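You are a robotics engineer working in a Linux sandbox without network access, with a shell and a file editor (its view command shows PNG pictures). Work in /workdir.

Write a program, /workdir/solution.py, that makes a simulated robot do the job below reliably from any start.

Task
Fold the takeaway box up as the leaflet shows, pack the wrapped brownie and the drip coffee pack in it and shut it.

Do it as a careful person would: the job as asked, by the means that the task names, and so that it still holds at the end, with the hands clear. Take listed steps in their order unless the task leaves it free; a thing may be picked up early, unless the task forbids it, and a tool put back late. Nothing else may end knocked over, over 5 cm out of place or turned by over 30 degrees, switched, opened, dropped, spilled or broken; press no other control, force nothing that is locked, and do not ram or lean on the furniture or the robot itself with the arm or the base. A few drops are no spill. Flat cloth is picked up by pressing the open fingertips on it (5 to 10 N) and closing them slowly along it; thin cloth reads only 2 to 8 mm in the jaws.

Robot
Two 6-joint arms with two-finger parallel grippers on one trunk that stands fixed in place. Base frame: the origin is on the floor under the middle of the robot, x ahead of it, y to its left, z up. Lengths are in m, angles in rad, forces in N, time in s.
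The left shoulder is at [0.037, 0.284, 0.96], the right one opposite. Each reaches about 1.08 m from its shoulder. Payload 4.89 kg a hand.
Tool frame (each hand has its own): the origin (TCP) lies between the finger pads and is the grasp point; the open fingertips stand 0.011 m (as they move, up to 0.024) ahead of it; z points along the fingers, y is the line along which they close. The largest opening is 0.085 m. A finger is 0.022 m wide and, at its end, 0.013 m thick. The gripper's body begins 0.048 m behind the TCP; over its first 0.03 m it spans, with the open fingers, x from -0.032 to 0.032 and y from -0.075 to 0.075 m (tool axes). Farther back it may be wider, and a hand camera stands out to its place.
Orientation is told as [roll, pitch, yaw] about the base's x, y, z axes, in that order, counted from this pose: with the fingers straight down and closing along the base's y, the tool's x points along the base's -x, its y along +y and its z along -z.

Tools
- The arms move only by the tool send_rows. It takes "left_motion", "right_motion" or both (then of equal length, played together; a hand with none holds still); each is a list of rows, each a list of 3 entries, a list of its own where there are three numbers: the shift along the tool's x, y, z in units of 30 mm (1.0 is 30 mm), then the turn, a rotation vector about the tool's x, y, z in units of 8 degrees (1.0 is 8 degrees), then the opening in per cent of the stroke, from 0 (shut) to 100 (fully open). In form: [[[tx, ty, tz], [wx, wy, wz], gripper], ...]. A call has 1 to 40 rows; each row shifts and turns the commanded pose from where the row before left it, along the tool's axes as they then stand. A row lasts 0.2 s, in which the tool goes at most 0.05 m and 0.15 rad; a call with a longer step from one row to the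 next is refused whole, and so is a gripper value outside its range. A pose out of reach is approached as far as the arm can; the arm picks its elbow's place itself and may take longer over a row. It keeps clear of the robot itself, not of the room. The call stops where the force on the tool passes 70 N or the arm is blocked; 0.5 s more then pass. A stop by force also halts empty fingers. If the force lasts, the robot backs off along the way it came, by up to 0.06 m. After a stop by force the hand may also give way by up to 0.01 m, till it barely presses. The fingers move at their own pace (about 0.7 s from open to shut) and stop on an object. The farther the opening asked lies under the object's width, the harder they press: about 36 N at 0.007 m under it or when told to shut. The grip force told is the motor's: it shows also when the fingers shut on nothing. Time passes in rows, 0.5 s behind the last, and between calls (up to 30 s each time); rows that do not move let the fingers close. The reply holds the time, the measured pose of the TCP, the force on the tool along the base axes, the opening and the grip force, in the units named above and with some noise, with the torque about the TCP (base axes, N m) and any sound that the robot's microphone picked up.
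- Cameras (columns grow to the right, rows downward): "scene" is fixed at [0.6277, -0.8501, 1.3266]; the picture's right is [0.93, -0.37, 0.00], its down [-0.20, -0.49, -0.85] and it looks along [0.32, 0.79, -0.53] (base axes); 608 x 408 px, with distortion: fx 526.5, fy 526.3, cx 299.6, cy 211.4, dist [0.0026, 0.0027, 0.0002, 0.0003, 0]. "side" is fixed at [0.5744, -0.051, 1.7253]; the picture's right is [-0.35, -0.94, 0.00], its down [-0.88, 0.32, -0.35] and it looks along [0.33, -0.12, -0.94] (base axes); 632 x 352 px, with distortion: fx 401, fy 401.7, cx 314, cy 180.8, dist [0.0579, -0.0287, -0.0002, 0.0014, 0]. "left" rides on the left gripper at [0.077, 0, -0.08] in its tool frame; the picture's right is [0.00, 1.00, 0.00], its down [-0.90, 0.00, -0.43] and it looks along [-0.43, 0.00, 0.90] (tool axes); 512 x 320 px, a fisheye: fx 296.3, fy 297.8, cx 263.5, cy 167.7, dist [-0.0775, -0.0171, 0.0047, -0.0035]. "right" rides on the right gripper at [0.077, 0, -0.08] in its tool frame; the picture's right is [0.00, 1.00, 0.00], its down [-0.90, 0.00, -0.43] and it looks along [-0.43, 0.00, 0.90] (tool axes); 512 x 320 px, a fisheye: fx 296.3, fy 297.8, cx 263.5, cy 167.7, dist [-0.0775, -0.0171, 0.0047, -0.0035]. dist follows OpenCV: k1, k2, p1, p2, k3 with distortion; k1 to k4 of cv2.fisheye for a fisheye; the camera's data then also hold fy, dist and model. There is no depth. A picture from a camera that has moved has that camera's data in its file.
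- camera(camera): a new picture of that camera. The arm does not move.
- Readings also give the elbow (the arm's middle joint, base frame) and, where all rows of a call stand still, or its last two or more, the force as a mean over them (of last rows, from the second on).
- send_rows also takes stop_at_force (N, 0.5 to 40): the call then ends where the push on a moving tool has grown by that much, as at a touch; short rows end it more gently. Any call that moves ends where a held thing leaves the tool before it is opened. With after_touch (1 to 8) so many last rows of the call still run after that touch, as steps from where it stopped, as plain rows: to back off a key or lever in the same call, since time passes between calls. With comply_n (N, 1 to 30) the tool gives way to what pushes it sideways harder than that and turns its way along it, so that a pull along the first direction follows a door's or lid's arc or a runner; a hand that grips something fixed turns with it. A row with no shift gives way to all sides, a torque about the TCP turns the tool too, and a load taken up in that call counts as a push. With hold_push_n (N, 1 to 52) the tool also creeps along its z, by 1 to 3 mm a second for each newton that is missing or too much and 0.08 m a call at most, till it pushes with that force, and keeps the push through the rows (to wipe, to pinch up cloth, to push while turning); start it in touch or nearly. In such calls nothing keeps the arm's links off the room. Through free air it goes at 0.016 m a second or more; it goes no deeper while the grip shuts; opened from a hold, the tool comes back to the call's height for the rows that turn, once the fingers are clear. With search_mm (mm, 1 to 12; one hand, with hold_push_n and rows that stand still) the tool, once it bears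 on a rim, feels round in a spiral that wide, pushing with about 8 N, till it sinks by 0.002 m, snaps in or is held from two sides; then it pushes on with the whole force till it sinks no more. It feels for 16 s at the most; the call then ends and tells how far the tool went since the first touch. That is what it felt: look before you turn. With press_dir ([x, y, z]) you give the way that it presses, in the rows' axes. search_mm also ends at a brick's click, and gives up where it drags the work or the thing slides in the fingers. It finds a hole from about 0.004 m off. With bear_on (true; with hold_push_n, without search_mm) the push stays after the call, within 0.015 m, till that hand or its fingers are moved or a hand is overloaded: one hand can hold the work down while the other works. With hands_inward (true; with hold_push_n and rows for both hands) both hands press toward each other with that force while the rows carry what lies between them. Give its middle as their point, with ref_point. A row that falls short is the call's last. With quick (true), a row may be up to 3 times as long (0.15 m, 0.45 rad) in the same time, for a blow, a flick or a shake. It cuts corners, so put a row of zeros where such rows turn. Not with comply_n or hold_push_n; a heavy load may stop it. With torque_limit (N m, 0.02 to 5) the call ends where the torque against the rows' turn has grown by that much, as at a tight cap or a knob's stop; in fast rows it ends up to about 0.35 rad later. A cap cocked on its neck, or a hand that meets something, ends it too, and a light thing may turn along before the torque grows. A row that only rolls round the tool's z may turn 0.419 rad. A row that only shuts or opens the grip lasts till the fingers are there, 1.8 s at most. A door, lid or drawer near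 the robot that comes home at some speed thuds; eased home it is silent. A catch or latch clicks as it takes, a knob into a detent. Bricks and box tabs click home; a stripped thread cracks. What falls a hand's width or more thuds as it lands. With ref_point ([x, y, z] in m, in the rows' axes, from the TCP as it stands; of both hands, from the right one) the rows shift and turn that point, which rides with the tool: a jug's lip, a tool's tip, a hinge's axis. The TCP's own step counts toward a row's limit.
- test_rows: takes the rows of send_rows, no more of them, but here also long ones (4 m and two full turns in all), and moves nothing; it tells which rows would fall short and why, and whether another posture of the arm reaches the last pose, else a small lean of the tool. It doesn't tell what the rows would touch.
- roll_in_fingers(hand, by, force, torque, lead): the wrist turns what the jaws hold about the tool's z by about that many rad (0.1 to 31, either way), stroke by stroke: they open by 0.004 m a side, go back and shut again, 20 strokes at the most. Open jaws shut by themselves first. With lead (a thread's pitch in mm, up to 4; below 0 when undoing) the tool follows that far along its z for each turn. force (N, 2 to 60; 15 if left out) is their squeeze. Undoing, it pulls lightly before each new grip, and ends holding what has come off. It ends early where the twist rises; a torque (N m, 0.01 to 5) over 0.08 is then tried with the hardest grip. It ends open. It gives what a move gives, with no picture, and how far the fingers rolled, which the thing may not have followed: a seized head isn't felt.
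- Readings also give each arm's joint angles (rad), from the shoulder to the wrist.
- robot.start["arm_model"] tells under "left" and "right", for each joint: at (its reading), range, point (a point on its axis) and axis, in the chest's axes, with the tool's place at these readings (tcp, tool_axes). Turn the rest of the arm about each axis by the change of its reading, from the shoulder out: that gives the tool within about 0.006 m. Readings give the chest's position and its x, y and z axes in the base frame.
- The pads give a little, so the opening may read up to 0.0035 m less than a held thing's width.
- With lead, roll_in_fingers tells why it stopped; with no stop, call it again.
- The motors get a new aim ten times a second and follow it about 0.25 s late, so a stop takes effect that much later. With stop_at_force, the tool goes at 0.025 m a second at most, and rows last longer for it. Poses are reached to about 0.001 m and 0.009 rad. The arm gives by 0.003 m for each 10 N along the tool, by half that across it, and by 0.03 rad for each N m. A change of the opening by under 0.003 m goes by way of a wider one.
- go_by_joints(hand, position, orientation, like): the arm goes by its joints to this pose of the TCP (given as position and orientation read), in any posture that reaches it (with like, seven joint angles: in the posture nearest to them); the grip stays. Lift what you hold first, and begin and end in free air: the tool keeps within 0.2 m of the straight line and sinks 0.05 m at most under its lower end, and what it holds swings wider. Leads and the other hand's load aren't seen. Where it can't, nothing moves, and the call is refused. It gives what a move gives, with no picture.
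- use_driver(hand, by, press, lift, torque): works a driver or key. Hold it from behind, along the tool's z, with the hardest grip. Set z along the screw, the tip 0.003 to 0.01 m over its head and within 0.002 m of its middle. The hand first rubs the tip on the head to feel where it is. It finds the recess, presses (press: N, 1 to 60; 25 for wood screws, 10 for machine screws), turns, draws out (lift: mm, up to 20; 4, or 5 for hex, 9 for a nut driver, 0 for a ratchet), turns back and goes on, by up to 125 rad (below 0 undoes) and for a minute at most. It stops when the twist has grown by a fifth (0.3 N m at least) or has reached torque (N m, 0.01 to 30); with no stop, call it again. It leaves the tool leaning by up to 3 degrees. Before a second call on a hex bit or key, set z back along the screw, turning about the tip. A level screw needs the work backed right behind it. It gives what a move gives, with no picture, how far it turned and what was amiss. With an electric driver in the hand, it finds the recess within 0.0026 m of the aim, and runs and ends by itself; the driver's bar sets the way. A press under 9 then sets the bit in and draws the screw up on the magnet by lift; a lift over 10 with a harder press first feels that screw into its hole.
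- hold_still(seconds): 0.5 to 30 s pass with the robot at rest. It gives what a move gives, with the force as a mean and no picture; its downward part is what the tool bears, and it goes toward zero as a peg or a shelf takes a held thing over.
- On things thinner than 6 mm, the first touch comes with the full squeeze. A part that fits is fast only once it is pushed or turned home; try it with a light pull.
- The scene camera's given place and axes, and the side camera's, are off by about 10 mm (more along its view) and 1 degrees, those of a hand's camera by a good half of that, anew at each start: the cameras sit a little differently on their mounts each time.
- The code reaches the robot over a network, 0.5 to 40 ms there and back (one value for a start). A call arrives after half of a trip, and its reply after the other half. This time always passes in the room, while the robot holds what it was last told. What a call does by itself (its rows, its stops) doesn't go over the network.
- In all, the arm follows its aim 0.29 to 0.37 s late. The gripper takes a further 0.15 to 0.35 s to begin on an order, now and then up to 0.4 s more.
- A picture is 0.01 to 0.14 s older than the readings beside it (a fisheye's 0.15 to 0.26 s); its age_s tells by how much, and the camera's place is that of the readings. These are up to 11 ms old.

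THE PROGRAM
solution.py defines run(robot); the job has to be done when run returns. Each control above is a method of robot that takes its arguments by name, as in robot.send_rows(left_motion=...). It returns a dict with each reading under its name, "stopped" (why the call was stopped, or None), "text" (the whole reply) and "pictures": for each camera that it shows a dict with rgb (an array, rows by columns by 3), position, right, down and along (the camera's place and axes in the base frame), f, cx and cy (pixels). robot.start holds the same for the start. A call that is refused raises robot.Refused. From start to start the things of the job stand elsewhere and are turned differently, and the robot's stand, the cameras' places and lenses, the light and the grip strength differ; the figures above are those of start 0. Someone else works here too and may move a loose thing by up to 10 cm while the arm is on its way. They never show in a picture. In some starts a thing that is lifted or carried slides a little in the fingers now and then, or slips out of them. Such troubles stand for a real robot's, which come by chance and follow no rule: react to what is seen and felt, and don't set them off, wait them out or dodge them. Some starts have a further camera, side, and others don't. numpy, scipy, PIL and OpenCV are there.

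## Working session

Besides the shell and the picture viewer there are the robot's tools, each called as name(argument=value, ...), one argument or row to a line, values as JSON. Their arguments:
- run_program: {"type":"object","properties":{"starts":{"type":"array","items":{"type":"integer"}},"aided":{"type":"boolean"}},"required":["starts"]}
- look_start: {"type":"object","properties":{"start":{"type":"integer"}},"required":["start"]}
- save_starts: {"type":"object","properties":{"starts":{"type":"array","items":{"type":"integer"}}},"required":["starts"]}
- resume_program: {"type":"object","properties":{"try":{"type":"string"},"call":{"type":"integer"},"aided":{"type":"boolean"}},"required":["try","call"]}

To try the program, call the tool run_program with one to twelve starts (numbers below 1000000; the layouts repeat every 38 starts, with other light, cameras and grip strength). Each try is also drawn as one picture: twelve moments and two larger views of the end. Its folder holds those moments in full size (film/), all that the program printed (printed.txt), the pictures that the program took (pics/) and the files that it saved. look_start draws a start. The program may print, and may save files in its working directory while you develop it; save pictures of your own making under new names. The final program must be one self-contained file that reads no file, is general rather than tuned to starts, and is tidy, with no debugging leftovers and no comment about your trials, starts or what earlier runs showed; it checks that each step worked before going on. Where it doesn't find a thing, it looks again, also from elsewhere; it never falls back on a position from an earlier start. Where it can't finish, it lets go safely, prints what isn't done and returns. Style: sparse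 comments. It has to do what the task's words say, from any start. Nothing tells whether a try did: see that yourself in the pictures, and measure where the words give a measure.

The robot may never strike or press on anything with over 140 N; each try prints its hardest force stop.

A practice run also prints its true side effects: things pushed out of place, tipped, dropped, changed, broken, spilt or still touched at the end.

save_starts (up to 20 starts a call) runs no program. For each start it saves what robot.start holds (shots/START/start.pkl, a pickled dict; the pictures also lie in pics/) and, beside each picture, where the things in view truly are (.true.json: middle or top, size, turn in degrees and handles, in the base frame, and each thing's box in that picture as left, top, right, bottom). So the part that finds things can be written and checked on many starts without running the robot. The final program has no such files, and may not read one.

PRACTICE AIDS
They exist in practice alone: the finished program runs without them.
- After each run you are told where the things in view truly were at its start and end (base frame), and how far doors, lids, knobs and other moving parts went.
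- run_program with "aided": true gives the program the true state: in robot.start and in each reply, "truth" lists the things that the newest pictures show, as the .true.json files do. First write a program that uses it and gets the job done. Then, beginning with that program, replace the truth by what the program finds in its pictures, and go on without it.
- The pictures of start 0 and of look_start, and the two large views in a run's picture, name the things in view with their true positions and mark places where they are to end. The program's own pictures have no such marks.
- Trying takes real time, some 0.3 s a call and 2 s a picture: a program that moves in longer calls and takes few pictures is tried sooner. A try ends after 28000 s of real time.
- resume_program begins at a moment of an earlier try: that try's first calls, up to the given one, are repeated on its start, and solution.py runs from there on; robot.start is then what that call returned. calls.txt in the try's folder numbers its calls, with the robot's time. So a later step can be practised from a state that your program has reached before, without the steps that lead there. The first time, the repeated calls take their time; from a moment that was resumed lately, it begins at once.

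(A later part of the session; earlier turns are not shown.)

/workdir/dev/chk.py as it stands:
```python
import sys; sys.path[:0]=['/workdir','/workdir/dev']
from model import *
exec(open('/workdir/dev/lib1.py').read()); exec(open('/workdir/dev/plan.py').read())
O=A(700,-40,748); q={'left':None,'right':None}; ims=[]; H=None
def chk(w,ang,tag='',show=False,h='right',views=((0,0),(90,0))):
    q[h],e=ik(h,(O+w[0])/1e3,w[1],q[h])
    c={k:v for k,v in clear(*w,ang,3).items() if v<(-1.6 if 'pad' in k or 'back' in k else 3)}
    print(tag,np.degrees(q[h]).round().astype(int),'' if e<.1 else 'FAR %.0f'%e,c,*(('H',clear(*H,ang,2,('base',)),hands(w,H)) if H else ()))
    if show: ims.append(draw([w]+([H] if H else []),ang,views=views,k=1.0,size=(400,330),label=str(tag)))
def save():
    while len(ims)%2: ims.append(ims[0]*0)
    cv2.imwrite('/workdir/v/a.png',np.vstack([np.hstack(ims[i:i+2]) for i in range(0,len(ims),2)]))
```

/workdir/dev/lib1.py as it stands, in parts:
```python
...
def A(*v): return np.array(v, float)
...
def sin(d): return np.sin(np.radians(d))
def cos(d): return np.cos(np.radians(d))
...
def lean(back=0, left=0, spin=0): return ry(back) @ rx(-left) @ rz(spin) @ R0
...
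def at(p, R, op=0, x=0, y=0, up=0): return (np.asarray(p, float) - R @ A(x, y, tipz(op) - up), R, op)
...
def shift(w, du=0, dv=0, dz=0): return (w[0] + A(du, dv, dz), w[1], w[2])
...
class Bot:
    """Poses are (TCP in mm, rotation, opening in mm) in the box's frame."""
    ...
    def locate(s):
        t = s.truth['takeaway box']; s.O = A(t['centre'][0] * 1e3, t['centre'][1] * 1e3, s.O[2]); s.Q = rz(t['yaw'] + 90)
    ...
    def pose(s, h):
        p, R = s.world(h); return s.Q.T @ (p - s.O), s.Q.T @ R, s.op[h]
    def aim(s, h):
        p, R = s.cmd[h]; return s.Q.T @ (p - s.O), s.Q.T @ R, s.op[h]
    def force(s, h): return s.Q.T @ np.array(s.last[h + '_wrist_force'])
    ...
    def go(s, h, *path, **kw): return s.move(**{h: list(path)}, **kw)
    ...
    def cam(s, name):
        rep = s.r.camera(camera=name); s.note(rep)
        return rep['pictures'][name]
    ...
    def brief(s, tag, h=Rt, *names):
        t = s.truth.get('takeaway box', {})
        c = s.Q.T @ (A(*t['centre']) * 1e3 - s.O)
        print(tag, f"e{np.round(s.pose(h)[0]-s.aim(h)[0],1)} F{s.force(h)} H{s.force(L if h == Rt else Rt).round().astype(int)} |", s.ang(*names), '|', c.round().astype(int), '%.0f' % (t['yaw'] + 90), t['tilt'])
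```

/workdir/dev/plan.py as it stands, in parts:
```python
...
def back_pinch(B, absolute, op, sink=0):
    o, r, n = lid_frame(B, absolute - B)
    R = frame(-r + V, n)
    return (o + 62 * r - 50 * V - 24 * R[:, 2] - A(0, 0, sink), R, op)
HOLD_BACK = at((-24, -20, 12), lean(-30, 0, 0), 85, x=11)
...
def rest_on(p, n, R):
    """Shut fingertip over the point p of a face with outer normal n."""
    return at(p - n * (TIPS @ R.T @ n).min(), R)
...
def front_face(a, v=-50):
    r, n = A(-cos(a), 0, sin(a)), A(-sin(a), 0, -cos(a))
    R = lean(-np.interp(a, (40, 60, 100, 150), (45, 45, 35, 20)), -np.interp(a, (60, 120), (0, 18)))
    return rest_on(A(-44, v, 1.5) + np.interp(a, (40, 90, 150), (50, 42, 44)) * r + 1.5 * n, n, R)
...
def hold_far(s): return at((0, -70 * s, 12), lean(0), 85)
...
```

```bash
cd /workdir; tail -6 runs/032_start2/calls.txt; cat > dev/e21.py <<'EOF'
def run(robot):
    b = Bot(robot); b.locate(); s = -1; N = ('oR', 'tR', 'iR', 'F', 'B')
    for i in range(9):
        rep = b.go(Rt, shift(b.aim(Rt), dz=-4), step=2, wait=1); b.brief('down', Rt, *N); print('   ', b.last['right_opening'], b.last['right_grasp_force'], b.pose(Rt)[0])
        if b.force(Rt)[2] > 58 or b.pose(Rt)[0][2] < 34: break
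    w = b.pose(Rt); b.go(Rt, w, step=5); b.go(Rt, (w[0], w[1], 30), wait=3); b.brief('open', Rt, *N)
    b.go(Rt, shift(b.aim(Rt), dz=70)); robot.hold_still(seconds=10); b.cam('right'); b.brief('off', Rt, *N)
EOF
cat dev/lib1.py dev/plan.py dev/e21.py > solution.py
```

```text
141 225.1 s send_rows
142 226.7 s send_rows
143 227.9 s send_rows
144 229.3 s send_rows
145 231.2 s send_rows
146 231.2 s camera
```

resume_program(
  try="032_start2",
  call=142,
  aided=true,
)

```text
start 2: the program ran to its end; ended at 253 s after 14 calls; force stops 0; side effects: takeaway box is still touched; takeaway box left side is still touched; picture: runs/034_start2/film.png
truly, at the start (base frame, m): takeaway box middle [0.75, -0.04, 0.749], turned -90.0 degrees; wrapped brownie middle [0.855, 0.251, 0.756], turned 109.0 degrees; takeaway box inside top [0.754, -0.04, 0.751], turned -90.0 degrees; drip coffee pack middle [0.904, -0.25, 0.756], turned -167.0 degrees; takeaway box left inner wall middle [0.75, 0.141, 0.749], turned to -0.0 degrees (shut 90.0, open 0.0); takeaway box left wall top middle [0.75, 0.11, 0.749], turned to -0.0 degrees (shut 90.0, open 0.0); takeaway box left front ear middle [0.679, 0.064, 0.749], turned to -0.0 degrees (shut 90.0, open 0.0); takeaway box right inner wall middle [0.75, -0.221, 0.749], turned to -0.0 degrees (shut 90.0, open 0.0); takeaway box left outer wall middle [0.75, 0.078, 0.749], turned to 0.0 degrees (shut 90.0, open 0.0); takeaway box right front ear middle [0.679, -0.144, 0.749], turned to -0.0 degrees (shut 90.0, open 0.0); takeaway box right wall top middle [0.75, -0.19, 0.749], turned to -0.0 degrees (shut 90.0, open 0.0); takeaway box right outer wall middle [0.75, -0.158, 0.749], turned to 0.0 degrees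 (shut 90.0, open 0.0); takeaway box left back ear middle [0.821, 0.064, 0.749], turned to 0.0 degrees (shut 90.0, open 0.0); takeaway box right back ear middle [0.821, -0.144, 0.749], turned to 0.0 degrees (shut 90.0, open 0.0); takeaway box front wall middle [0.677, -0.04, 0.749], turned to 0.0 degrees (shut 90.0, open 0.0); takeaway box left lid wing middle [0.894, 0.058, 0.749], turned to 0.0 degrees (shut 90.0, open 0.0)
truly, at the end (base frame, m): takeaway box middle [0.698, -0.031, 0.749], turned -87.0 degrees; wrapped brownie middle [0.856, 0.251, 0.756], turned 109.0 degrees; takeaway box inside top [0.702, -0.031, 0.751], turned -87.0 degrees; drip coffee pack middle [0.905, -0.25, 0.756], turned -167.0 degrees; takeaway box left outer wall middle [0.692, 0.086, 0.749], turned to -0.1 degrees (shut 90.0, open 0.0); takeaway box right wall top middle [0.702, -0.117, 0.807], turned to 93.0 degrees (shut 90.0, open 0.0); takeaway box left front ear middle [0.637, 0.07, 0.774], turned to -0.5 degrees (shut 90.0, open 0.0); takeaway box left back ear middle [0.75, 0.076, 0.773], turned to -1.4 degrees (shut 90.0, open 0.0); takeaway box right inner wall middle [0.702, -0.113, 0.779], turned to 86.3 degrees (shut 90.0, open 0.0); takeaway box right outer wall middle [0.702, -0.12, 0.779], turned to 88.9 degrees (shut 90.0, open 0.0); takeaway box left wall top middle [0.69, 0.119, 0.749], turned to 0.6 degrees (shut 90.0, open 0.0); takeaway box right back ear middle [0.743, -0.114, 0.783], turned to 88.7 degrees (shut 90.0, open 0.0); takeaway box right front ear middle [0.663, -0.118, 0.782], turned to 88.8 degrees (shut 90.0, open 0.0); takeaway box front wall middle [0.641, -0.034, 0.775], turned to 64.5 degrees (shut 90.0, open 0.0); takeaway box back wall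 middle [0.756, -0.028, 0.775], turned to 60.5 degrees (shut 90.0, open 0.0); takeaway box left inner wall middle [0.688, 0.15, 0.75], turned to 0.0 degrees (shut 90.0, open 0.0)
truly, parts that move: takeaway box left inner wall turns from 90 (shut) to 0 (open) degrees: -0 at the start, -0 to -0 on the way, 0 at the end; takeaway box left wall top turns from 90 (shut) to 0 (open) degrees: -0 at the start, -0 to 0.6 on the way, 0.6 at the end; takeaway box left front ear turns from 90 (shut) to 0 (open) degrees: -0 at the start, -0.5 to -0 on the way, -0.5 at the end; takeaway box right inner wall turns from 90 (shut) to 0 (open) degrees: -0 at the start, -0 to 109.6 on the way, 86.3 at the end; takeaway box left outer wall turns from 90 (shut) to 0 (open) degrees: 0 at the start, -0.1 to 0 on the way, -0.1 at the end; takeaway box right front ear turns from 90 (shut) to 0 (open) degrees: -0 at the start, -0 to 89.7 on the way, 88.8 at the end; takeaway box right wall top turns from 90 (shut) to 0 (open) degrees: -0 at the start, -0 to 94.4 on the way, 93 at the end; takeaway box right outer wall turns from 90 (shut) to 0 (open) degrees: 0 at the start, 0 to 90.2 on the way, 88.9 at the end
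down e[0.  0.2 4. ] F[0.3 0.4 8.5] H[-6  1 34] | tR=70.6 iR=109.6 oR=90.0 F=64.5 B=60.5 | [0 0 1] 3 0
    0.009 33.5 [ -0.3 -85.2  49.8]
down e[0.  0.2 8. ] F[-0.3 -0.7 17.7] H[-4  1 33] | tR=70.7 iR=109.5 oR=90.0 F=64.5 B=60.5 | [0 0 1] 3 0
    0.009 33.7 [ -0.3 -85.2  49.8]
down e[ 0.1  0.4 11.9] F[-4.7 -3.5 21.2] H[-3  2 33] | tR=70.7 iR=109.5 oR=90.2 F=64.5 B=60.5 | [0 0 1] 3 0
    0.009 33.9 [ -0.1 -85.   49.7]
down e[ 0.1  0.2 15.7] F[-3.1  0.6 30.5] H[-3  0 34] | tR=72.1 iR=108.2 oR=90.0 F=64.5 B=60.5 | [0 0 1] 3 0
    0.009 33.7 [ -0.2 -85.2  49.5]
   > heard: click
down e[ 0.1  0.5 17.9] F[-6.  -2.  36.6] H[-3  1 34] | tR=82.1 iR=98.4 oR=90.0 F=64.5 B=60.5 | [0 0 1] 3 0
    0.009 33.7 [ -0.1 -84.9  47.7]
down e[ 0.6  0.6 18.5] F[-3.7 -3.1 36.7] H[-2  2 33] | tR=84.5 iR=96.1 oR=90.0 F=64.5 B=60.5 | [0 0 1] 3 0
    0.009 33.9 [  0.4 -84.8  44.3]
down e[ 1.3  0.4 18.2] F[-5.2 -2.9 37.1] H[-3  0 34] | tR=89.1 iR=91.6 oR=90.0 F=64.5 B=60.5 | [0 0 1] 3 0
    0.009 34.0 [  1.1 -85.   40. ]
down e[ 1.8  0.5 18.3] F[-3.  -2.6 36.7] H[-3  2 34] | tR=91.6 iR=89.0 oR=90.0 F=64.5 B=60.5 | [0 0 1] 3 0
    0.009 33.8 [  1.6 -84.9  36.1]
down e[ 1.9  0.5 19.1] F[-3.2 -4.1 38.5] H[-2  1 35] | tR=94.1 iR=86.5 oR=90.0 F=64.5 B=60.5 | [0 0 1] 3 0
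    0.009 33.5 [  1.7 -84.9  32.9]
open e[ 0.1 -0.2 -0.3] F[-0.5  0.7 -0.3] H[-4  1 37] | tR=93.1 iR=86.2 oR=88.9 F=64.5 B=60.5 | [0 0 1] 3 0
off e[ 1.1  1.3 -1.5] F[-0.8  0.1 -0.2] H[-3  1 35] | tR=93.0 iR=86.3 oR=88.9 F=64.5 B=60.5 | [1 0 1] 3 0
```

resume_program(
  try="026_start2",
  call=129,
  aided=true,
)

```text
start 2: the program ran to its end; ended at 229 s after 12 calls; force stops 0; side effects: takeaway box is still touched; takeaway box left side is still touched; picture: runs/035_start2/film.png
truly, at the start (base frame, m): takeaway box middle [0.75, -0.04, 0.749], turned -90.0 degrees; wrapped brownie middle [0.855, 0.251, 0.756], turned 109.0 degrees; takeaway box inside top [0.754, -0.04, 0.751], turned -90.0 degrees; drip coffee pack middle [0.904, -0.25, 0.756], turned -167.0 degrees; takeaway box left inner wall middle [0.75, 0.141, 0.749], turned to -0.0 degrees (shut 90.0, open 0.0); takeaway box left wall top middle [0.75, 0.11, 0.749], turned to -0.0 degrees (shut 90.0, open 0.0); takeaway box left front ear middle [0.679, 0.064, 0.749], turned to -0.0 degrees (shut 90.0, open 0.0); takeaway box right inner wall middle [0.75, -0.221, 0.749], turned to -0.0 degrees (shut 90.0, open 0.0); takeaway box left outer wall middle [0.75, 0.078, 0.749], turned to 0.0 degrees (shut 90.0, open 0.0); takeaway box right front ear middle [0.679, -0.144, 0.749], turned to -0.0 degrees (shut 90.0, open 0.0); takeaway box right wall top middle [0.75, -0.19, 0.749], turned to -0.0 degrees (shut 90.0, open 0.0); takeaway box right outer wall middle [0.75, -0.158, 0.749], turned to 0.0 degrees (shut 90.0, open 0.0); takeaway box left back ear middle [0.821, 0.064, 0.749], turned to 0.0 degrees (shut 90.0, open 0.0); takeaway box right back ear middle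 [0.821, -0.144, 0.749], turned to 0.0 degrees (shut 90.0, open 0.0); takeaway box front wall middle [0.677, -0.04, 0.749], turned to 0.0 degrees (shut 90.0, open 0.0); takeaway box left lid wing middle [0.894, 0.058, 0.749], turned to 0.0 degrees (shut 90.0, open 0.0)
truly, at the end (base frame, m): takeaway box middle [0.695, -0.032, 0.749], turned -87.0 degrees; wrapped brownie middle [0.856, 0.251, 0.756], turned 109.0 degrees; takeaway box inside top [0.699, -0.031, 0.751], turned -87.0 degrees; drip coffee pack middle [0.905, -0.25, 0.756], turned -167.0 degrees; takeaway box right inner wall middle [0.701, -0.13, 0.808], turned to 76.0 degrees (shut 90.0, open 0.0); takeaway box left outer wall middle [0.689, 0.086, 0.749], turned to -0.0 degrees (shut 90.0, open 0.0); takeaway box right wall top middle [0.703, -0.157, 0.797], turned to 38.7 degrees (shut 90.0, open 0.0); takeaway box left back ear middle [0.748, 0.075, 0.772], turned to -1.4 degrees (shut 90.0, open 0.0); takeaway box right back ear middle [0.743, -0.117, 0.783], turned to 81.6 degrees (shut 90.0, open 0.0); takeaway box right front ear middle [0.662, -0.12, 0.782], turned to 84.5 degrees (shut 90.0, open 0.0); takeaway box back wall middle [0.755, -0.028, 0.774], turned to 58.0 degrees (shut 90.0, open 0.0); takeaway box left front ear middle [0.634, 0.069, 0.774], turned to -0.5 degrees (shut 90.0, open 0.0); takeaway box right outer wall middle [0.702, -0.139, 0.772], turned to 50.0 degrees (shut 90.0, open 0.0); takeaway box front wall middle [0.639, -0.035, 0.775], turned to 65.1 degrees (shut 90.0, open 0.0); takeaway box left wall top middle [0.687, 0.118, 0.749], turned to 0.3 degrees (shut 90.0, open 0.0); takeaway box right lid wing middle [0.809, -0.123, 0.824], turned to 0.5 degrees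 (shut 90.0, open 0.0)
truly, parts that move: takeaway box left inner wall turns from 90 (shut) to 0 (open) degrees: -0 at the start, -0 to -0 on the way, -0 at the end; takeaway box left wall top turns from 90 (shut) to 0 (open) degrees: -0 at the start, -0 to 0.3 on the way, 0.3 at the end; takeaway box left front ear turns from 90 (shut) to 0 (open) degrees: -0 at the start, -0.5 to -0 on the way, -0.5 at the end; takeaway box right inner wall turns from 90 (shut) to 0 (open) degrees: -0 at the start, -0 to 122.2 on the way, 76 at the end; takeaway box left outer wall turns from 90 (shut) to 0 (open) degrees: 0 at the start, 0 to 0 on the way, -0 at the end; takeaway box right front ear turns from 90 (shut) to 0 (open) degrees: -0 at the start, -0 to 89.9 on the way, 84.5 at the end; takeaway box right wall top turns from 90 (shut) to 0 (open) degrees: -0 at the start, -0 to 70.6 on the way, 38.7 at the end; takeaway box right outer wall turns from 90 (shut) to 0 (open) degrees: 0 at the start, 0 to 90.4 on the way, 50 at the end
down e[-0.  -0.   3.9] F[-4.3 -4.9 16.3] H[ 0  2 34] | iR=121.1 tR=58.4 oR=90.4 B=57.9 F=65.2 | [0 0 1] 3 0
    0.009 34.5 [  0.3 -84.6  46.7]
down e[0.1 0.1 7.8] F[-6.7 -6.3 22.7] H[ 1  3 33] | iR=120.5 tR=59.0 oR=90.4 B=57.9 F=65.2 | [0 0 1] 3 0
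    0.009 33.8 [  0.4 -84.5  46.6]
down e[ 0.2  0.1 11.7] F[-8.  -4.7 29.8] H[ 2  2 32] | iR=119.7 tR=59.9 oR=90.4 B=57.9 F=65.3 | [0 1 1] 3 0
    0.009 33.9 [  0.5 -84.5  46.5]
down e[ 0.5  0.4 13.8] F[-6.8 -5.3 35.8] H[ 0  1 35] | iR=118.4 tR=61.3 oR=90.4 B=57.9 F=65.3 | [0 1 1] 3 0
    0.009 34.3 [  0.8 -84.3  44.6]
down e[ 1.   0.2 15.4] F[-7.3 -4.9 37.9] H[-1  2 35] | iR=116.4 tR=63.5 oR=90.4 B=57.9 F=65.3 | [0 1 1] 3 0
    0.009 33.7 [  1.3 -84.4  42.2]
down e[ 1.8  0.3 14.8] F[-6.1 -5.6 37.8] H[ 0  3 35] | iR=113.6 tR=66.3 oR=90.3 B=57.9 F=65.3 | [0 1 1] 3 0
    0.009 33.6 [  2.1 -84.3  37.6]
down e[ 2.5  0.4 14.7] F[-4.8 -7.  38.5] H[-1  2 35] | iR=110.7 tR=69.5 oR=90.2 B=58.0 F=65.3 | [0 1 1] 3 0
    0.009 34.1 [  2.8 -84.3  33.5]
open e[0.8 0.7 0.3] F[-0.3  0.7  0.2] H[ 1  3 37] | iR=110.3 tR=56.2 oR=88.3 B=58.0 F=65.2 | [0 1 1] 3 0
off e[ 0.9  0.2 -2.6] F[ 0.   0.5 -0.2] H[ 1  3 36] | iR=76.0 tR=38.7 oR=50.0 B=58.0 F=65.1 | [0 0 1] 3 0
```

```bash
cd /workdir; tail -1 runs/034_start2/calls.txt; cat > dev/e24.py <<'EOF'
def run(robot):
    b = Bot(robot); b.locate(); s = -1; N = ('oR', 'tR', 'iR', 'F', 'B', 'eFR')
    F = lambda a: front_face(a, -55)
    b.go(Rt, shift(b.aim(Rt), du=-90), shift(F(50), -15, 0, 30), F(50))
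    for top in (80, 90, 95, 102):
        b.go(Rt, *[F(a) for a in np.arange(54, top + 1, 8)], F(top), step=8); b.brief(f'in {top}', Rt, *N)
        b.go(Rt, *[F(a) for a in np.arange(top, 50, -8)], step=10); b.brief('off', Rt, *N)
EOF
cat dev/lib1.py dev/plan.py dev/e24.py > solution.py
```

```text
156 252.8 s camera
```

resume_program(
  try="034_start2",
  call=156,
  aided=true,
)

```text
start 2: the program ran to its end; ended at 270 s after 9 calls; force stops 0; side effects: takeaway box is still touched; takeaway box left side is still touched; picture: runs/036_start2/film.png
truly, at the start (base frame, m): takeaway box middle [0.75, -0.04, 0.749], turned -90.0 degrees; wrapped brownie middle [0.855, 0.251, 0.756], turned 109.0 degrees; takeaway box inside top [0.754, -0.04, 0.751], turned -90.0 degrees; drip coffee pack middle [0.904, -0.25, 0.756], turned -167.0 degrees; takeaway box left inner wall middle [0.75, 0.141, 0.749], turned to -0.0 degrees (shut 90.0, open 0.0); takeaway box left wall top middle [0.75, 0.11, 0.749], turned to -0.0 degrees (shut 90.0, open 0.0); takeaway box left front ear middle [0.679, 0.064, 0.749], turned to -0.0 degrees (shut 90.0, open 0.0); takeaway box right inner wall middle [0.75, -0.221, 0.749], turned to -0.0 degrees (shut 90.0, open 0.0); takeaway box left outer wall middle [0.75, 0.078, 0.749], turned to 0.0 degrees (shut 90.0, open 0.0); takeaway box right front ear middle [0.679, -0.144, 0.749], turned to -0.0 degrees (shut 90.0, open 0.0); takeaway box right wall top middle [0.75, -0.19, 0.749], turned to -0.0 degrees (shut 90.0, open 0.0); takeaway box right outer wall middle [0.75, -0.158, 0.749], turned to 0.0 degrees (shut 90.0, open 0.0); takeaway box left back ear middle [0.821, 0.064, 0.749], turned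 to 0.0 degrees (shut 90.0, open 0.0); takeaway box right back ear middle [0.821, -0.144, 0.749], turned to 0.0 degrees (shut 90.0, open 0.0); takeaway box front wall middle [0.677, -0.04, 0.749], turned to 0.0 degrees (shut 90.0, open 0.0); takeaway box left lid wing middle [0.894, 0.058, 0.749], turned to 0.0 degrees (shut 90.0, open 0.0)
truly, at the end (base frame, m): takeaway box middle [0.709, -0.031, 0.749], turned -82.0 degrees; wrapped brownie middle [0.857, 0.251, 0.756], turned 109.0 degrees; takeaway box inside top [0.713, -0.031, 0.751], turned -82.0 degrees; drip coffee pack middle [0.905, -0.25, 0.756], turned -167.0 degrees; takeaway box left outer wall middle [0.694, 0.085, 0.749], turned to -0.0 degrees (shut 90.0, open 0.0); takeaway box left front ear middle [0.646, 0.065, 0.776], turned to -0.5 degrees (shut 90.0, open 0.0); takeaway box left back ear middle [0.753, 0.079, 0.773], turned to -1.4 degrees (shut 90.0, open 0.0); takeaway box left wall top middle [0.69, 0.118, 0.749], turned to 0.6 degrees (shut 90.0, open 0.0); takeaway box front wall middle [0.659, -0.038, 0.777], turned to 77.3 degrees (shut 90.0, open 0.0); takeaway box right front ear middle [0.689, -0.12, 0.78], turned to 89.1 degrees (shut 90.0, open 0.0); takeaway box back wall middle [0.767, -0.023, 0.775], turned to 60.5 degrees (shut 90.0, open 0.0); takeaway box left inner wall middle [0.685, 0.149, 0.75], turned to 0.0 degrees (shut 90.0, open 0.0); takeaway box right wall top middle [0.72, -0.116, 0.808], turned to 88.6 degrees (shut 90.0, open 0.0); takeaway box right inner wall middle [0.72, -0.112, 0.78], turned to 90.7 degrees (shut 90.0, open 0.0); takeaway box right outer wall middle [0.721, -0.119, 0.779], turned to 89.3 degrees (shut 90.0, open 0.0); takeaway box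 left lid wing middle [0.801, 0.08, 0.826], turned to -0.0 degrees (shut 90.0, open 0.0)
truly, parts that move: takeaway box left inner wall turns from 90 (shut) to 0 (open) degrees: -0 at the start, -0 to -0 on the way, 0 at the end; takeaway box left wall top turns from 90 (shut) to 0 (open) degrees: -0 at the start, -0 to 0.6 on the way, 0.6 at the end; takeaway box left front ear turns from 90 (shut) to 0 (open) degrees: -0 at the start, -0.5 to -0 on the way, -0.5 at the end; takeaway box right inner wall turns from 90 (shut) to 0 (open) degrees: -0 at the start, -0 to 109.6 on the way, 90.7 at the end; takeaway box left outer wall turns from 90 (shut) to 0 (open) degrees: 0 at the start, -0.1 to 0 on the way, -0 at the end; takeaway box right front ear turns from 90 (shut) to 0 (open) degrees: -0 at the start, -0 to 89.7 on the way, 89.1 at the end; takeaway box right wall top turns from 90 (shut) to 0 (open) degrees: -0 at the start, -0 to 93.3 on the way, 88.6 at the end; takeaway box right outer wall turns from 90 (shut) to 0 (open) degrees: 0 at the start, 0 to 90.2 on the way, 89.3 at the end
in 80 e[-3.1 -2.1  1.6] F[-4.   0.5  0. ] H[-2  1 34] | tR=91.2 iR=88.1 oR=89.3 eFR=89.1 F=76.4 B=60.5 | [0 0 1] 3 0
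off e[-2.4 -2.9  1.7] F[-0.6 -0.3  0.9] H[-2  2 35] | tR=91.1 iR=88.2 oR=89.3 eFR=89.1 F=76.4 B=60.5 | [0 0 1] 3 0
in 90 e[-6.  -2.4  0.6] F[-7.9 -1.  -0.3] H[ 1  1 34] | tR=90.2 iR=89.1 oR=89.3 eFR=89.1 F=77.3 B=60.5 | [3 0 1] 4 0
off e[-1.9 -2.2  1.4] F[ 0.1  0.2 -0.6] H[ 0  1 35] | tR=90.1 iR=89.2 oR=89.3 eFR=89.1 F=77.1 B=60.5 | [3 0 1] 4 0
in 95 e[-5.7 -1.3 -0.2] F[-7.8 -4.   0.5] H[ 2  1 35] | tR=89.8 iR=89.5 oR=89.3 eFR=89.1 F=77.4 B=60.5 | [6 0 1] 5 0
off e[-2.  -2.2  1.8] F[-0.7  0.2 -0.1] H[ 2  2 33] | tR=89.3 iR=90.0 oR=89.3 eFR=89.1 F=77.2 B=60.5 | [6 0 1] 5 0
in 102 e[-4.1 -0.9 -1.4] F[-8.2 -3.5 -0.1] H[ 4  2 33] | tR=89.0 iR=90.3 oR=89.3 eFR=89.1 F=77.5 B=60.5 | [11 -1  1] 8 0
off e[-3.  -1.6  1.8] F[1.1 0.4 0.5] H[ 4  1 34] | tR=88.6 iR=90.7 oR=89.3 eFR=89.1 F=77.3 B=60.5 | [11 -1  1] 8 0
```

```bash
cd /workdir; for r in 007 008 009 010 011 012 013 014 015 016 021 022; do d=$(ls -d runs/${r}_*); echo "== $d"; grep -E "(F|B)=1[3-6][0-9]|front wall[^|]*1[3-6][0-9]" -A2 $d/printed.txt | cut -c1-170 | tail -7; done
```

```text
== runs/007_start2
== runs/008_start2
== runs/009_start2
== runs/010_start2
== runs/011_start2
back err=[-0.4  0.1  0.2] F=[-0.3  0.   1.3] | front wall=70 | [0.757, -0.041, 0.749] -92.0 0
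top err=[-4.1 -0.1  3.4] F=[-13.4   3.3   8.2] | right front ear=-11 front wall=140 left front ear=-11 | [0.758, -0.04, 0.749] -92.0 0
back err=[-0.9  1.7  1.7] F=[-0.6  0.5 -0.8] | front wall=76 | [0.758, -0.04, 0.749] -92.0 0
top err=[-5.  -0.2  9.2] F=[-17.6   3.6  15.7] | right front ear=-26 front wall=146 left front ear=-26 | [0.758, -0.04, 0.749] -92.0 0
back err=[-1.   1.3  0.5] F=[-0.5 -0.7  0.2] | right front ear=-10 front wall=85 left front ear=-10 | [0.759, -0.04, 0.749] -92.0 0
top err=[-6.7 -1.9 12.2] F=[-17.3   4.2  24.6] | right front ear=-60 front wall=156 left front ear=-60 | [0.759, -0.04, 0.749] -92.0 0
back err=[ 0.2 -1.2  0.1] F=[-1.   0.5 -0.2] | right front ear=-29 front wall=96 left front ear=-29 | [0.759, -0.04, 0.749] -92.0 0
== runs/012_start6
== runs/013_start6
== runs/014_start2
== runs/015_start2
== runs/016_start2
== runs/021_start2
(138, 75) e[ 0.7 -1.5  4.9] F[ 1.7 -2.7  8.5] H[-1  2 40] | F=0.5 B=135.4 eBL=-1.5 eBR=-1.5 lid=-59.2 flap=-0.8 | [ 0 -1  1] 1 0
    0.0033 [-0.14, -0.09, -0.01]
(148, 72) e[ 2.7 -1.5  8.1] F[ 3.3 -3.2 12.9] H[ 0  1 40] | F=0.5 B=141.9 eBL=-13.5 eBR=-13.5 lid=-68.9 flap=-0.7 | [ 0 -1  1] 1 0
    0.0033 [-0.03, -0.05, -0.03]
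back e[ 2.1 -1.4  2.7] F[ 2.  -2.1  3.6] H[-1  0 40] | F=0.5 B=98.3 eBL=-2.4 eBR=-2.4 lid=-38.1 | [ 0 -1  1] 1 0
== runs/022_start2
135 e[-0.5  0.8  0.2] F[-3.2  0.8  1.5] H[-4  1 40] | F=130.2 B=67.3 eBL=-1.6 eBR=-1.6 lid=-20.9 | [ 4 -1  1] 2 0
150 e[-2.6  0.5  3.1] F[-8.8 -1.2  6. ] H[-4  2 39] | F=141.2 B=67.2 eFL=-11.8 eFR=-11.7 eBL=-1.6 eBR=-1.6 lid=-20.9 | [ 4 -1  1] 2 0
off e[-0.5 -0.9 -2. ] F[-0.7  0.3 -1.4] H[-2  1 40] | F=70.9 B=67.2 eFL=-0.5 eFR=-0.5 eBL=-1.6 lid=-20.9 | [ 5 -1  1] 2 0
eFR 60 e[-0.9  0.8  1.3] F[-1.  -2.1 -0.7] H[-8  2 35] | F=85.9 eFR=53.6 | [1 0 1] 3 0
```

```bash
cd /workdir; cat >> dev/plan.py <<'EOF'
def ear_push(k, s, W, E, gap=0):
    """k: +1 back wall, -1 front wall; s: +1 left, -1 right."""
    h, n = A(k * cos(W), 0, sin(W)), A(-k * sin(W), 0, cos(W))
    d, m = cos(E) * s * V + sin(E) * n, sin(E) * s * V - cos(E) * n
    R = lean(-k * np.interp(E, (60, 130), (0, 12)), s * np.interp(E, (0, 60, 130), (52, 40, 15)))
    return rest_on(A(44 * k, 85 * s, 1.5) + 26 * h + 28 * d + (1.5 + gap) * m, m, R)
EOF
cat > /tmp/c.py <<'EOF'
exec(open('/workdir/dev/chk.py').read())
s=-1; H=hold_far(-1)
for k,n,e in ((-1,'F','eFR'),(1,'B','eBR')):
  for W,E,g in ((95,-40,9),(95,-25,0),(95,0,0),(91,30,0),(91,60,0),(90,90,0),(85,120,0),(78,150,0),(72,170,0)):
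    ang=dict(F=93,B=93,lid=-33,eFR=88 if k>0 else -25,eBR=-25); ang[n]=W; ang[e]=E
    chk(ear_push(k,s,W,E,g),ang,(k,W,E),E in(-40,60,170),views=((90,0),(0,90)))
save()
EOF
python /tmp/c.py
```

```text
(-1, 95, -40) [ -6  38 113 144  38  -9]  {'eFR:fol-': 0.3} H {} (96.8, 'fol-')
(-1, 95, -25) [ -7  38 111 141  39 -11]  {'eFR:pad+': -2.3, 'eFR:pad-': -3.4, 'eFR:back-': -2.2} H {} (102.8, 'fol-')
(-1, 95, 0) [ -8  39 109 139  39 -12]  {} H {} (106.6, 'fol-')
(-1, 91, 30) [ -6  39 107 139  44  -8]  {} H {} (104.8, 'fol-')
(-1, 91, 60) [ -3  39 103 139  50  -4]  {} H {} (95.9, 'fol-')
(-1, 90, 90) [  2  39  95 130  61   2]  {} H {} (68.0, 'cpl-')
(-1, 85, 120) [  7  41  86 120  70   7]  {} H {} (39.6, 'cpl-')
(-1, 78, 150) [  9  42  84 116  73   9]  {} H {} (18.2, 'cpl-')
(-1, 72, 170) [ 10  41  86 118  73  10]  {} H {} (10.7, 'cpl-')
(1, 95, -40) [ -4  51  83 129  38  -7]  {'eBR:fol-': 0.3, 'wR:cpl+': -2.4, 'wR:palm': -4.4} H {} (96.8, 'fol-')
(1, 95, -25) [ -6  50  86 129  38  -9]  {'eBR:pad+': -2.3, 'eBR:pad-': -3.4, 'eBR:back-': -2.2, 'wR:fol+': 1.5, 'wR:cpl+': -5.1} H {} (102.8, 'fol-')
(1, 95, 0) [ -6  48  89 129  38 -10]  {} H {} (106.6, 'fol-')
(1, 91, 30) [ -5  46  91 132  44  -7]  {} H {} (104.8, 'fol-')
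(1, 91, 60) [ -3  43  94 134  50  -4]  {} H {} (95.9, 'fol-')
(1, 90, 90) [  2  40  97 144  61   2]  {} H {} (68.0, 'cpl-')
(1, 85, 120) [  7  39  98 150  73   7]  {} H {} (39.6, 'cpl-')
(1, 78, 150) [ 10  40  96 150  77  10]  {} H {} (18.2, 'cpl-')
(1, 72, 170) [ 10  41  93 149  77  11]  {} H {} (10.7, 'cpl-')
```

View /workdir/v/a.png

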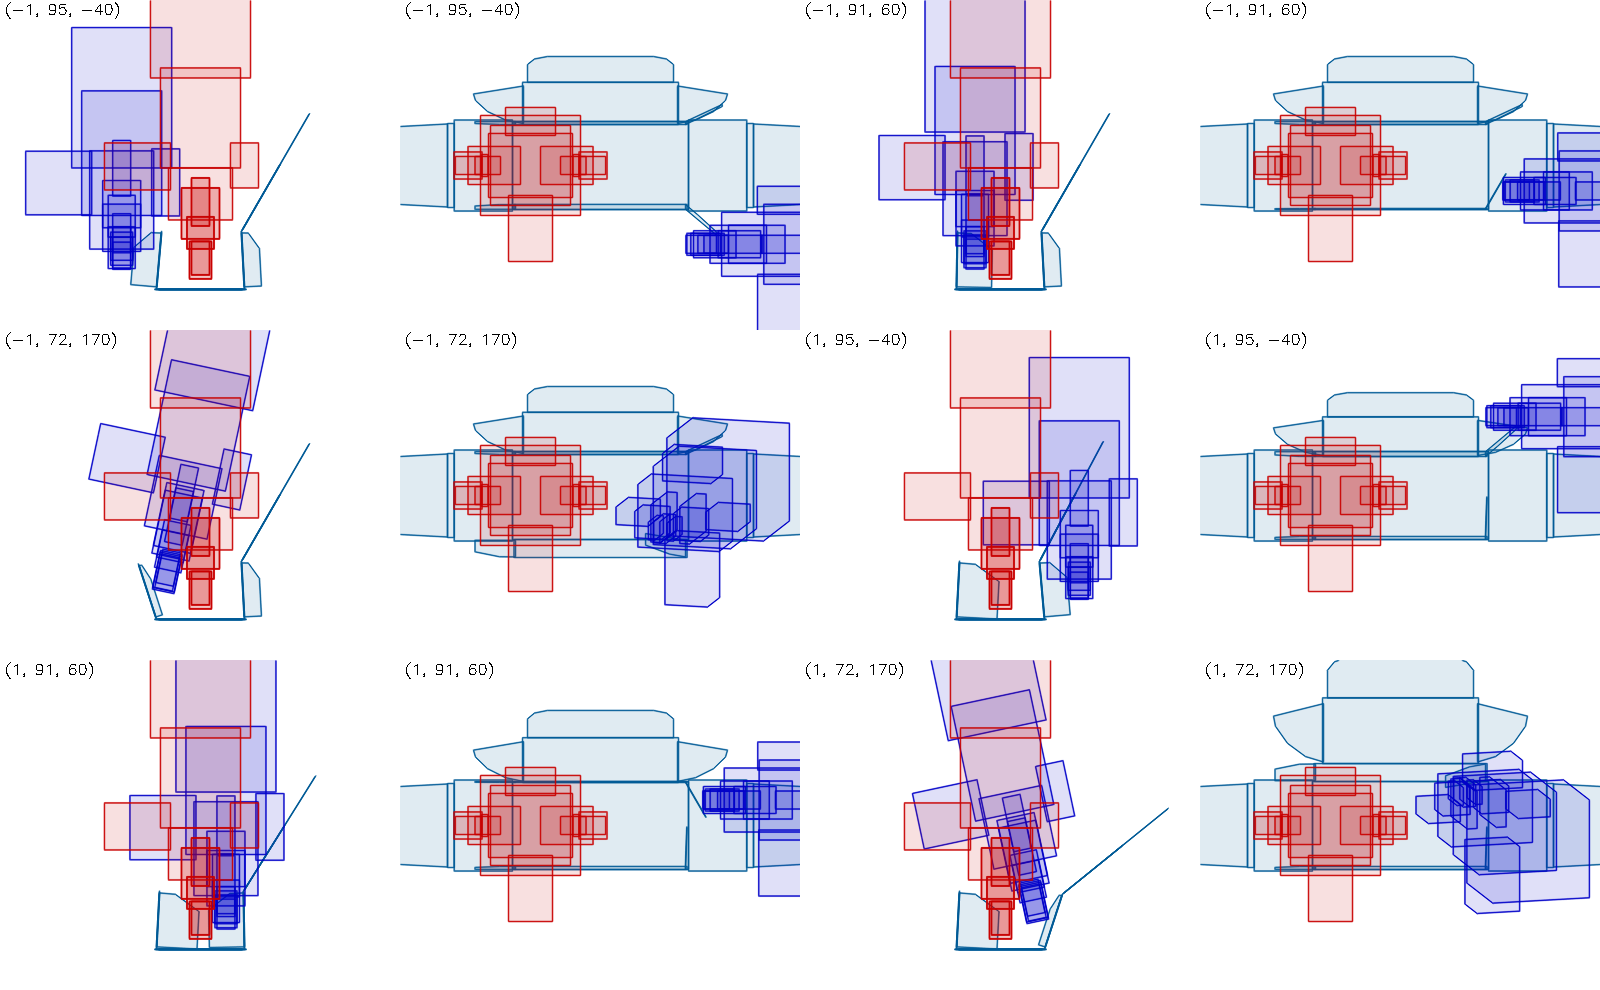

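```bash
cd /workdir; cat >> dev/plan.py <<'EOF'
def ear_push(k, s, W, E, gap=0):
    """k: +1 back wall, -1 front wall; s: +1 left, -1 right."""
    h, n = A(k * cos(W), 0, sin(W)), A(-k * sin(W), 0, cos(W))
    d, m = cos(E) * s * V + sin(E) * n, sin(E) * s * V - cos(E) * n
    R = lean(-k * np.interp(E, (60, 130), (0, 12)), s * np.interp(E, (-20, 20, 60, 130), (60, 50, 42, 24)))
    return rest_on(A(44 * k, 85 * s, 1.5) + np.interp(E, (-20, 60), (30, 24)) * h + np.interp(E, (-20, 20), (33, 28)) * d + (1.5 + gap) * m, m, R)
HOLD_FRONT = at((36, 70, 12), lean(0), 85, x=-11)
EOF
cat > /tmp/c.py <<'EOF'
exec(open('/workdir/dev/chk.py').read())
s=-1; H=shift(HOLD_BACK,dv=20,dz=-9)
for B,a in ((140,75),(150,72),(160,70),(170,70)):
    chk(back_pinch(B,a,0,1),dict(B=B,lid=a-B,eBL=-50,eBR=-50),(B,a))
H=shift(HOLD_FRONT,dz=-9)
for a in (100,140,160,170):
    chk(front_face(a),dict(B=78,lid=-33,F=a,eFL=-50*(a>145),eFR=-50*(a>145),eBR=-25,eBL=-25),a)
for k,n,e in ((-1,'F','eFR'),(1,'B','eBR')):
  for W,E,g in ((95,-40,9),(95,-25,0),(95,0,0),(91,30,0),(90,90,0),(78,150,0),(72,170,0)):
    ang=dict(F=93,B=78,lid=-33,eFR=88 if k>0 else -25,eBR=-25); ang[n]=W; ang[e]=E
    chk(ear_push(k,s,W,E,g),ang,(k,W,E))
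EOF
python /tmp/c.py
```

```text
(140, 75) [  1  42  82 110  45 -89]  {'lid:pad+': -1.8, 'flap:pad+': -1.8, 'wR:pad+': -1.8} H {} (27.1, 'side')
(150, 72) [  1  44  81 107  45 -89]  {'lid:pad+': -1.8, 'flap:pad+': -1.8, 'wR:pad+': -1.8} H {} (26.8, 'palm')
(160, 70) [  1  45  80 105  45 -89]  {'lid:pad+': -1.8, 'flap:pad+': -1.8, 'wR:pad+': -1.8} H {'B:pad+': -2.6, 'B:back+': -0.6, 'B:pad-': -2.6, 'B:back-': -0.6, 'lid:pad+': -2.6, 'lid:back+': -0.6, 'lid:pad-': -2.6, 'lid:back-': -0.6} (21.5, 'palm')
(170, 70) [  1  45  81 107  45 -89]  {'lid:pad+': -1.8, 'flap:pad+': -1.8, 'wR:pad+': -1.8} H {'B:pad+': -3.5, 'B:back+': 0.5, 'B:pad-': -3.5, 'B:back-': 0.5, 'lid:pad+': -4.0, 'lid:back+': -3.2, 'lid:pad-': -4.0, 'lid:back-': -3.2} (16.5, 'palm')
100 [ 17  37 118 191  88  14]  {} H {'lid:palm': 0.4, 'oL:pad+': -0.0, 'wL:palm': 0.4} (51.7, 'cam')
140 [ 12  37 109 172  77  11]  {} H {'lid:palm': 0.4, 'oL:pad+': -0.0, 'wL:palm': 0.4} (37.2, 'fol-')
160 [ 11  40 105 168  76  11]  {} H {'F:pad-': 1.7, 'lid:palm': 0.4, 'oL:pad+': -0.0, 'wL:palm': 0.4} (26.0, 'fol-')
170 [ 11  40 105 168  76  11]  {} H {'F:pad-': -0.9, 'F:back-': 1.1, 'lid:palm': 0.4, 'oL:pad+': -0.0, 'wL:palm': 0.4} (24.6, 'fol-')
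(-1, 95, -40) [ -8  39 114 139  31 -16]  {} H {'lid:palm': 0.4, 'oL:pad+': -0.0, 'wL:palm': 0.4} (117.8, 'fol-')
(-1, 95, -25) [ -9  40 111 135  31 -18]  {'eFR:pad-': -2.3} H {'lid:palm': 0.4, 'oL:pad+': -0.0, 'wL:palm': 0.4} (120.7, 'fol-')
(-1, 95, 0) [ -9  40 109 137  36 -15]  {} H {'lid:palm': 0.4, 'oL:pad+': -0.0, 'wL:palm': 0.4} (118.8, 'fol-')
(-1, 91, 30) [ -7  39 107 139  42 -10]  {} H {'lid:palm': 0.4, 'oL:pad+': -0.0, 'wL:palm': 0.4} (112.3, 'fol-')
(-1, 90, 90) [  0  40  96 131  56   0]  {} H {'lid:palm': 0.4, 'oL:pad+': -0.0, 'wL:palm': 0.4} (77.1, 'cpl-')
(-1, 78, 150) [  6  41  88 120  65   7]  {} H {'lid:palm': 0.4, 'oL:pad+': -0.0, 'wL:palm': 0.4} (35.1, 'cpl-')
(-1, 72, 170) [  7  41  90 121  65   7]  {} H {'lid:palm': 0.4, 'oL:pad+': -0.0, 'wL:palm': 0.4} (35.6, 'cpl-')
(1, 95, -40) [ -6  53  83 125  31 -12]  {'wR:cpl+': 2.7} H {'B:kn+': -6.6, 'B:fol-': -1.1, 'B:kn-': -6.6, 'B:palm': 1.1, 'lid:kn+': 0.5, 'lid:fol-': -1.1, 'lid:kn-': -6.6, 'lid:palm': -12.2, 'lid:body': 1.2, 'lid:side': -15.1, 'flap:side': -5.9, 'eBL:fol+': 0.1, 'eBL:kn+': -6.4, 'oL:pad+': -0.0, 'wL:kn+': -4.3, 'wL:palm': -12.1, 'wL:body': 1.2, 'wL:side': -15.1} (90.6, 'fol-')
(1, 95, -25) [ -8  52  86 124  31 -15]  {'eBR:pad-': -2.3} H {'B:kn+': -6.6, 'B:fol-': -1.1, 'B:kn-': -6.6, 'B:palm': 1.1, 'lid:kn+': 0.5, 'lid:fol-': -1.1, 'lid:kn-': -6.6, 'lid:palm': -12.2, 'lid:body': 1.2, 'lid:side': -15.1, 'flap:side': -5.9, 'eBL:fol+': 0.1, 'eBL:kn+': -6.4, 'oL:pad+': -0.0, 'wL:kn+': -4.3, 'wL:palm': -12.1, 'wL:body': 1.2, 'wL:side': -15.1} (100.9, 'fol-')
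(1, 95, 0) [ -7  49  89 127  36 -13]  {} H {'B:kn+': -6.6, 'B:fol-': -1.1, 'B:kn-': -6.6, 'B:palm': 1.1, 'lid:kn+': 0.5, 'lid:fol-': -1.1, 'lid:kn-': -6.6, 'lid:palm': -12.2, 'lid:body': 1.2, 'lid:side': -15.1, 'flap:side': -5.9, 'eBL:fol+': 0.1, 'eBL:kn+': -6.4, 'oL:pad+': -0.0, 'wL:kn+': -4.3, 'wL:palm': -12.1, 'wL:body': 1.2, 'wL:side': -15.1} (105.0, 'fol-')
(1, 91, 30) [ -6  46  91 131  42  -9]  {} H {'B:kn+': -2.5, 'B:kn-': -2.5, 'B:palm': 0.9, 'lid:kn+': 0.5, 'lid:kn-': -2.5, 'lid:palm': -9.2, 'lid:side': -12.9, 'eBL:kn+': -2.5, 'oL:pad+': -0.0, 'wL:kn+': -0.7, 'wL:palm': -9.2, 'wL:side': -12.3} (103.6, 'fol-')
(1, 90, 90) [  0  41  98 144  56   0]  {} H {'B:kn+': -1.5, 'B:kn-': -1.5, 'B:palm': 0.9, 'lid:kn+': 0.5, 'lid:kn-': -1.5, 'lid:palm': -8.1, 'lid:side': -11.6, 'eBL:kn+': -1.5, 'oL:pad+': -0.0, 'wL:kn+': 0.4, 'wL:palm': -8.3, 'wL:side': -11.5} (75.9, 'cpl-')
(1, 78, 150) [  7  41  98 153  68   7]  {} H {'lid:palm': 0.4, 'oL:pad+': -0.0, 'wL:palm': 0.4} (33.2, 'cpl-')
(1, 72, 170) [  7  42  95 152  68   7]  {} H {'oL:pad+': -0.0} (25.0, 'cpl-')
```

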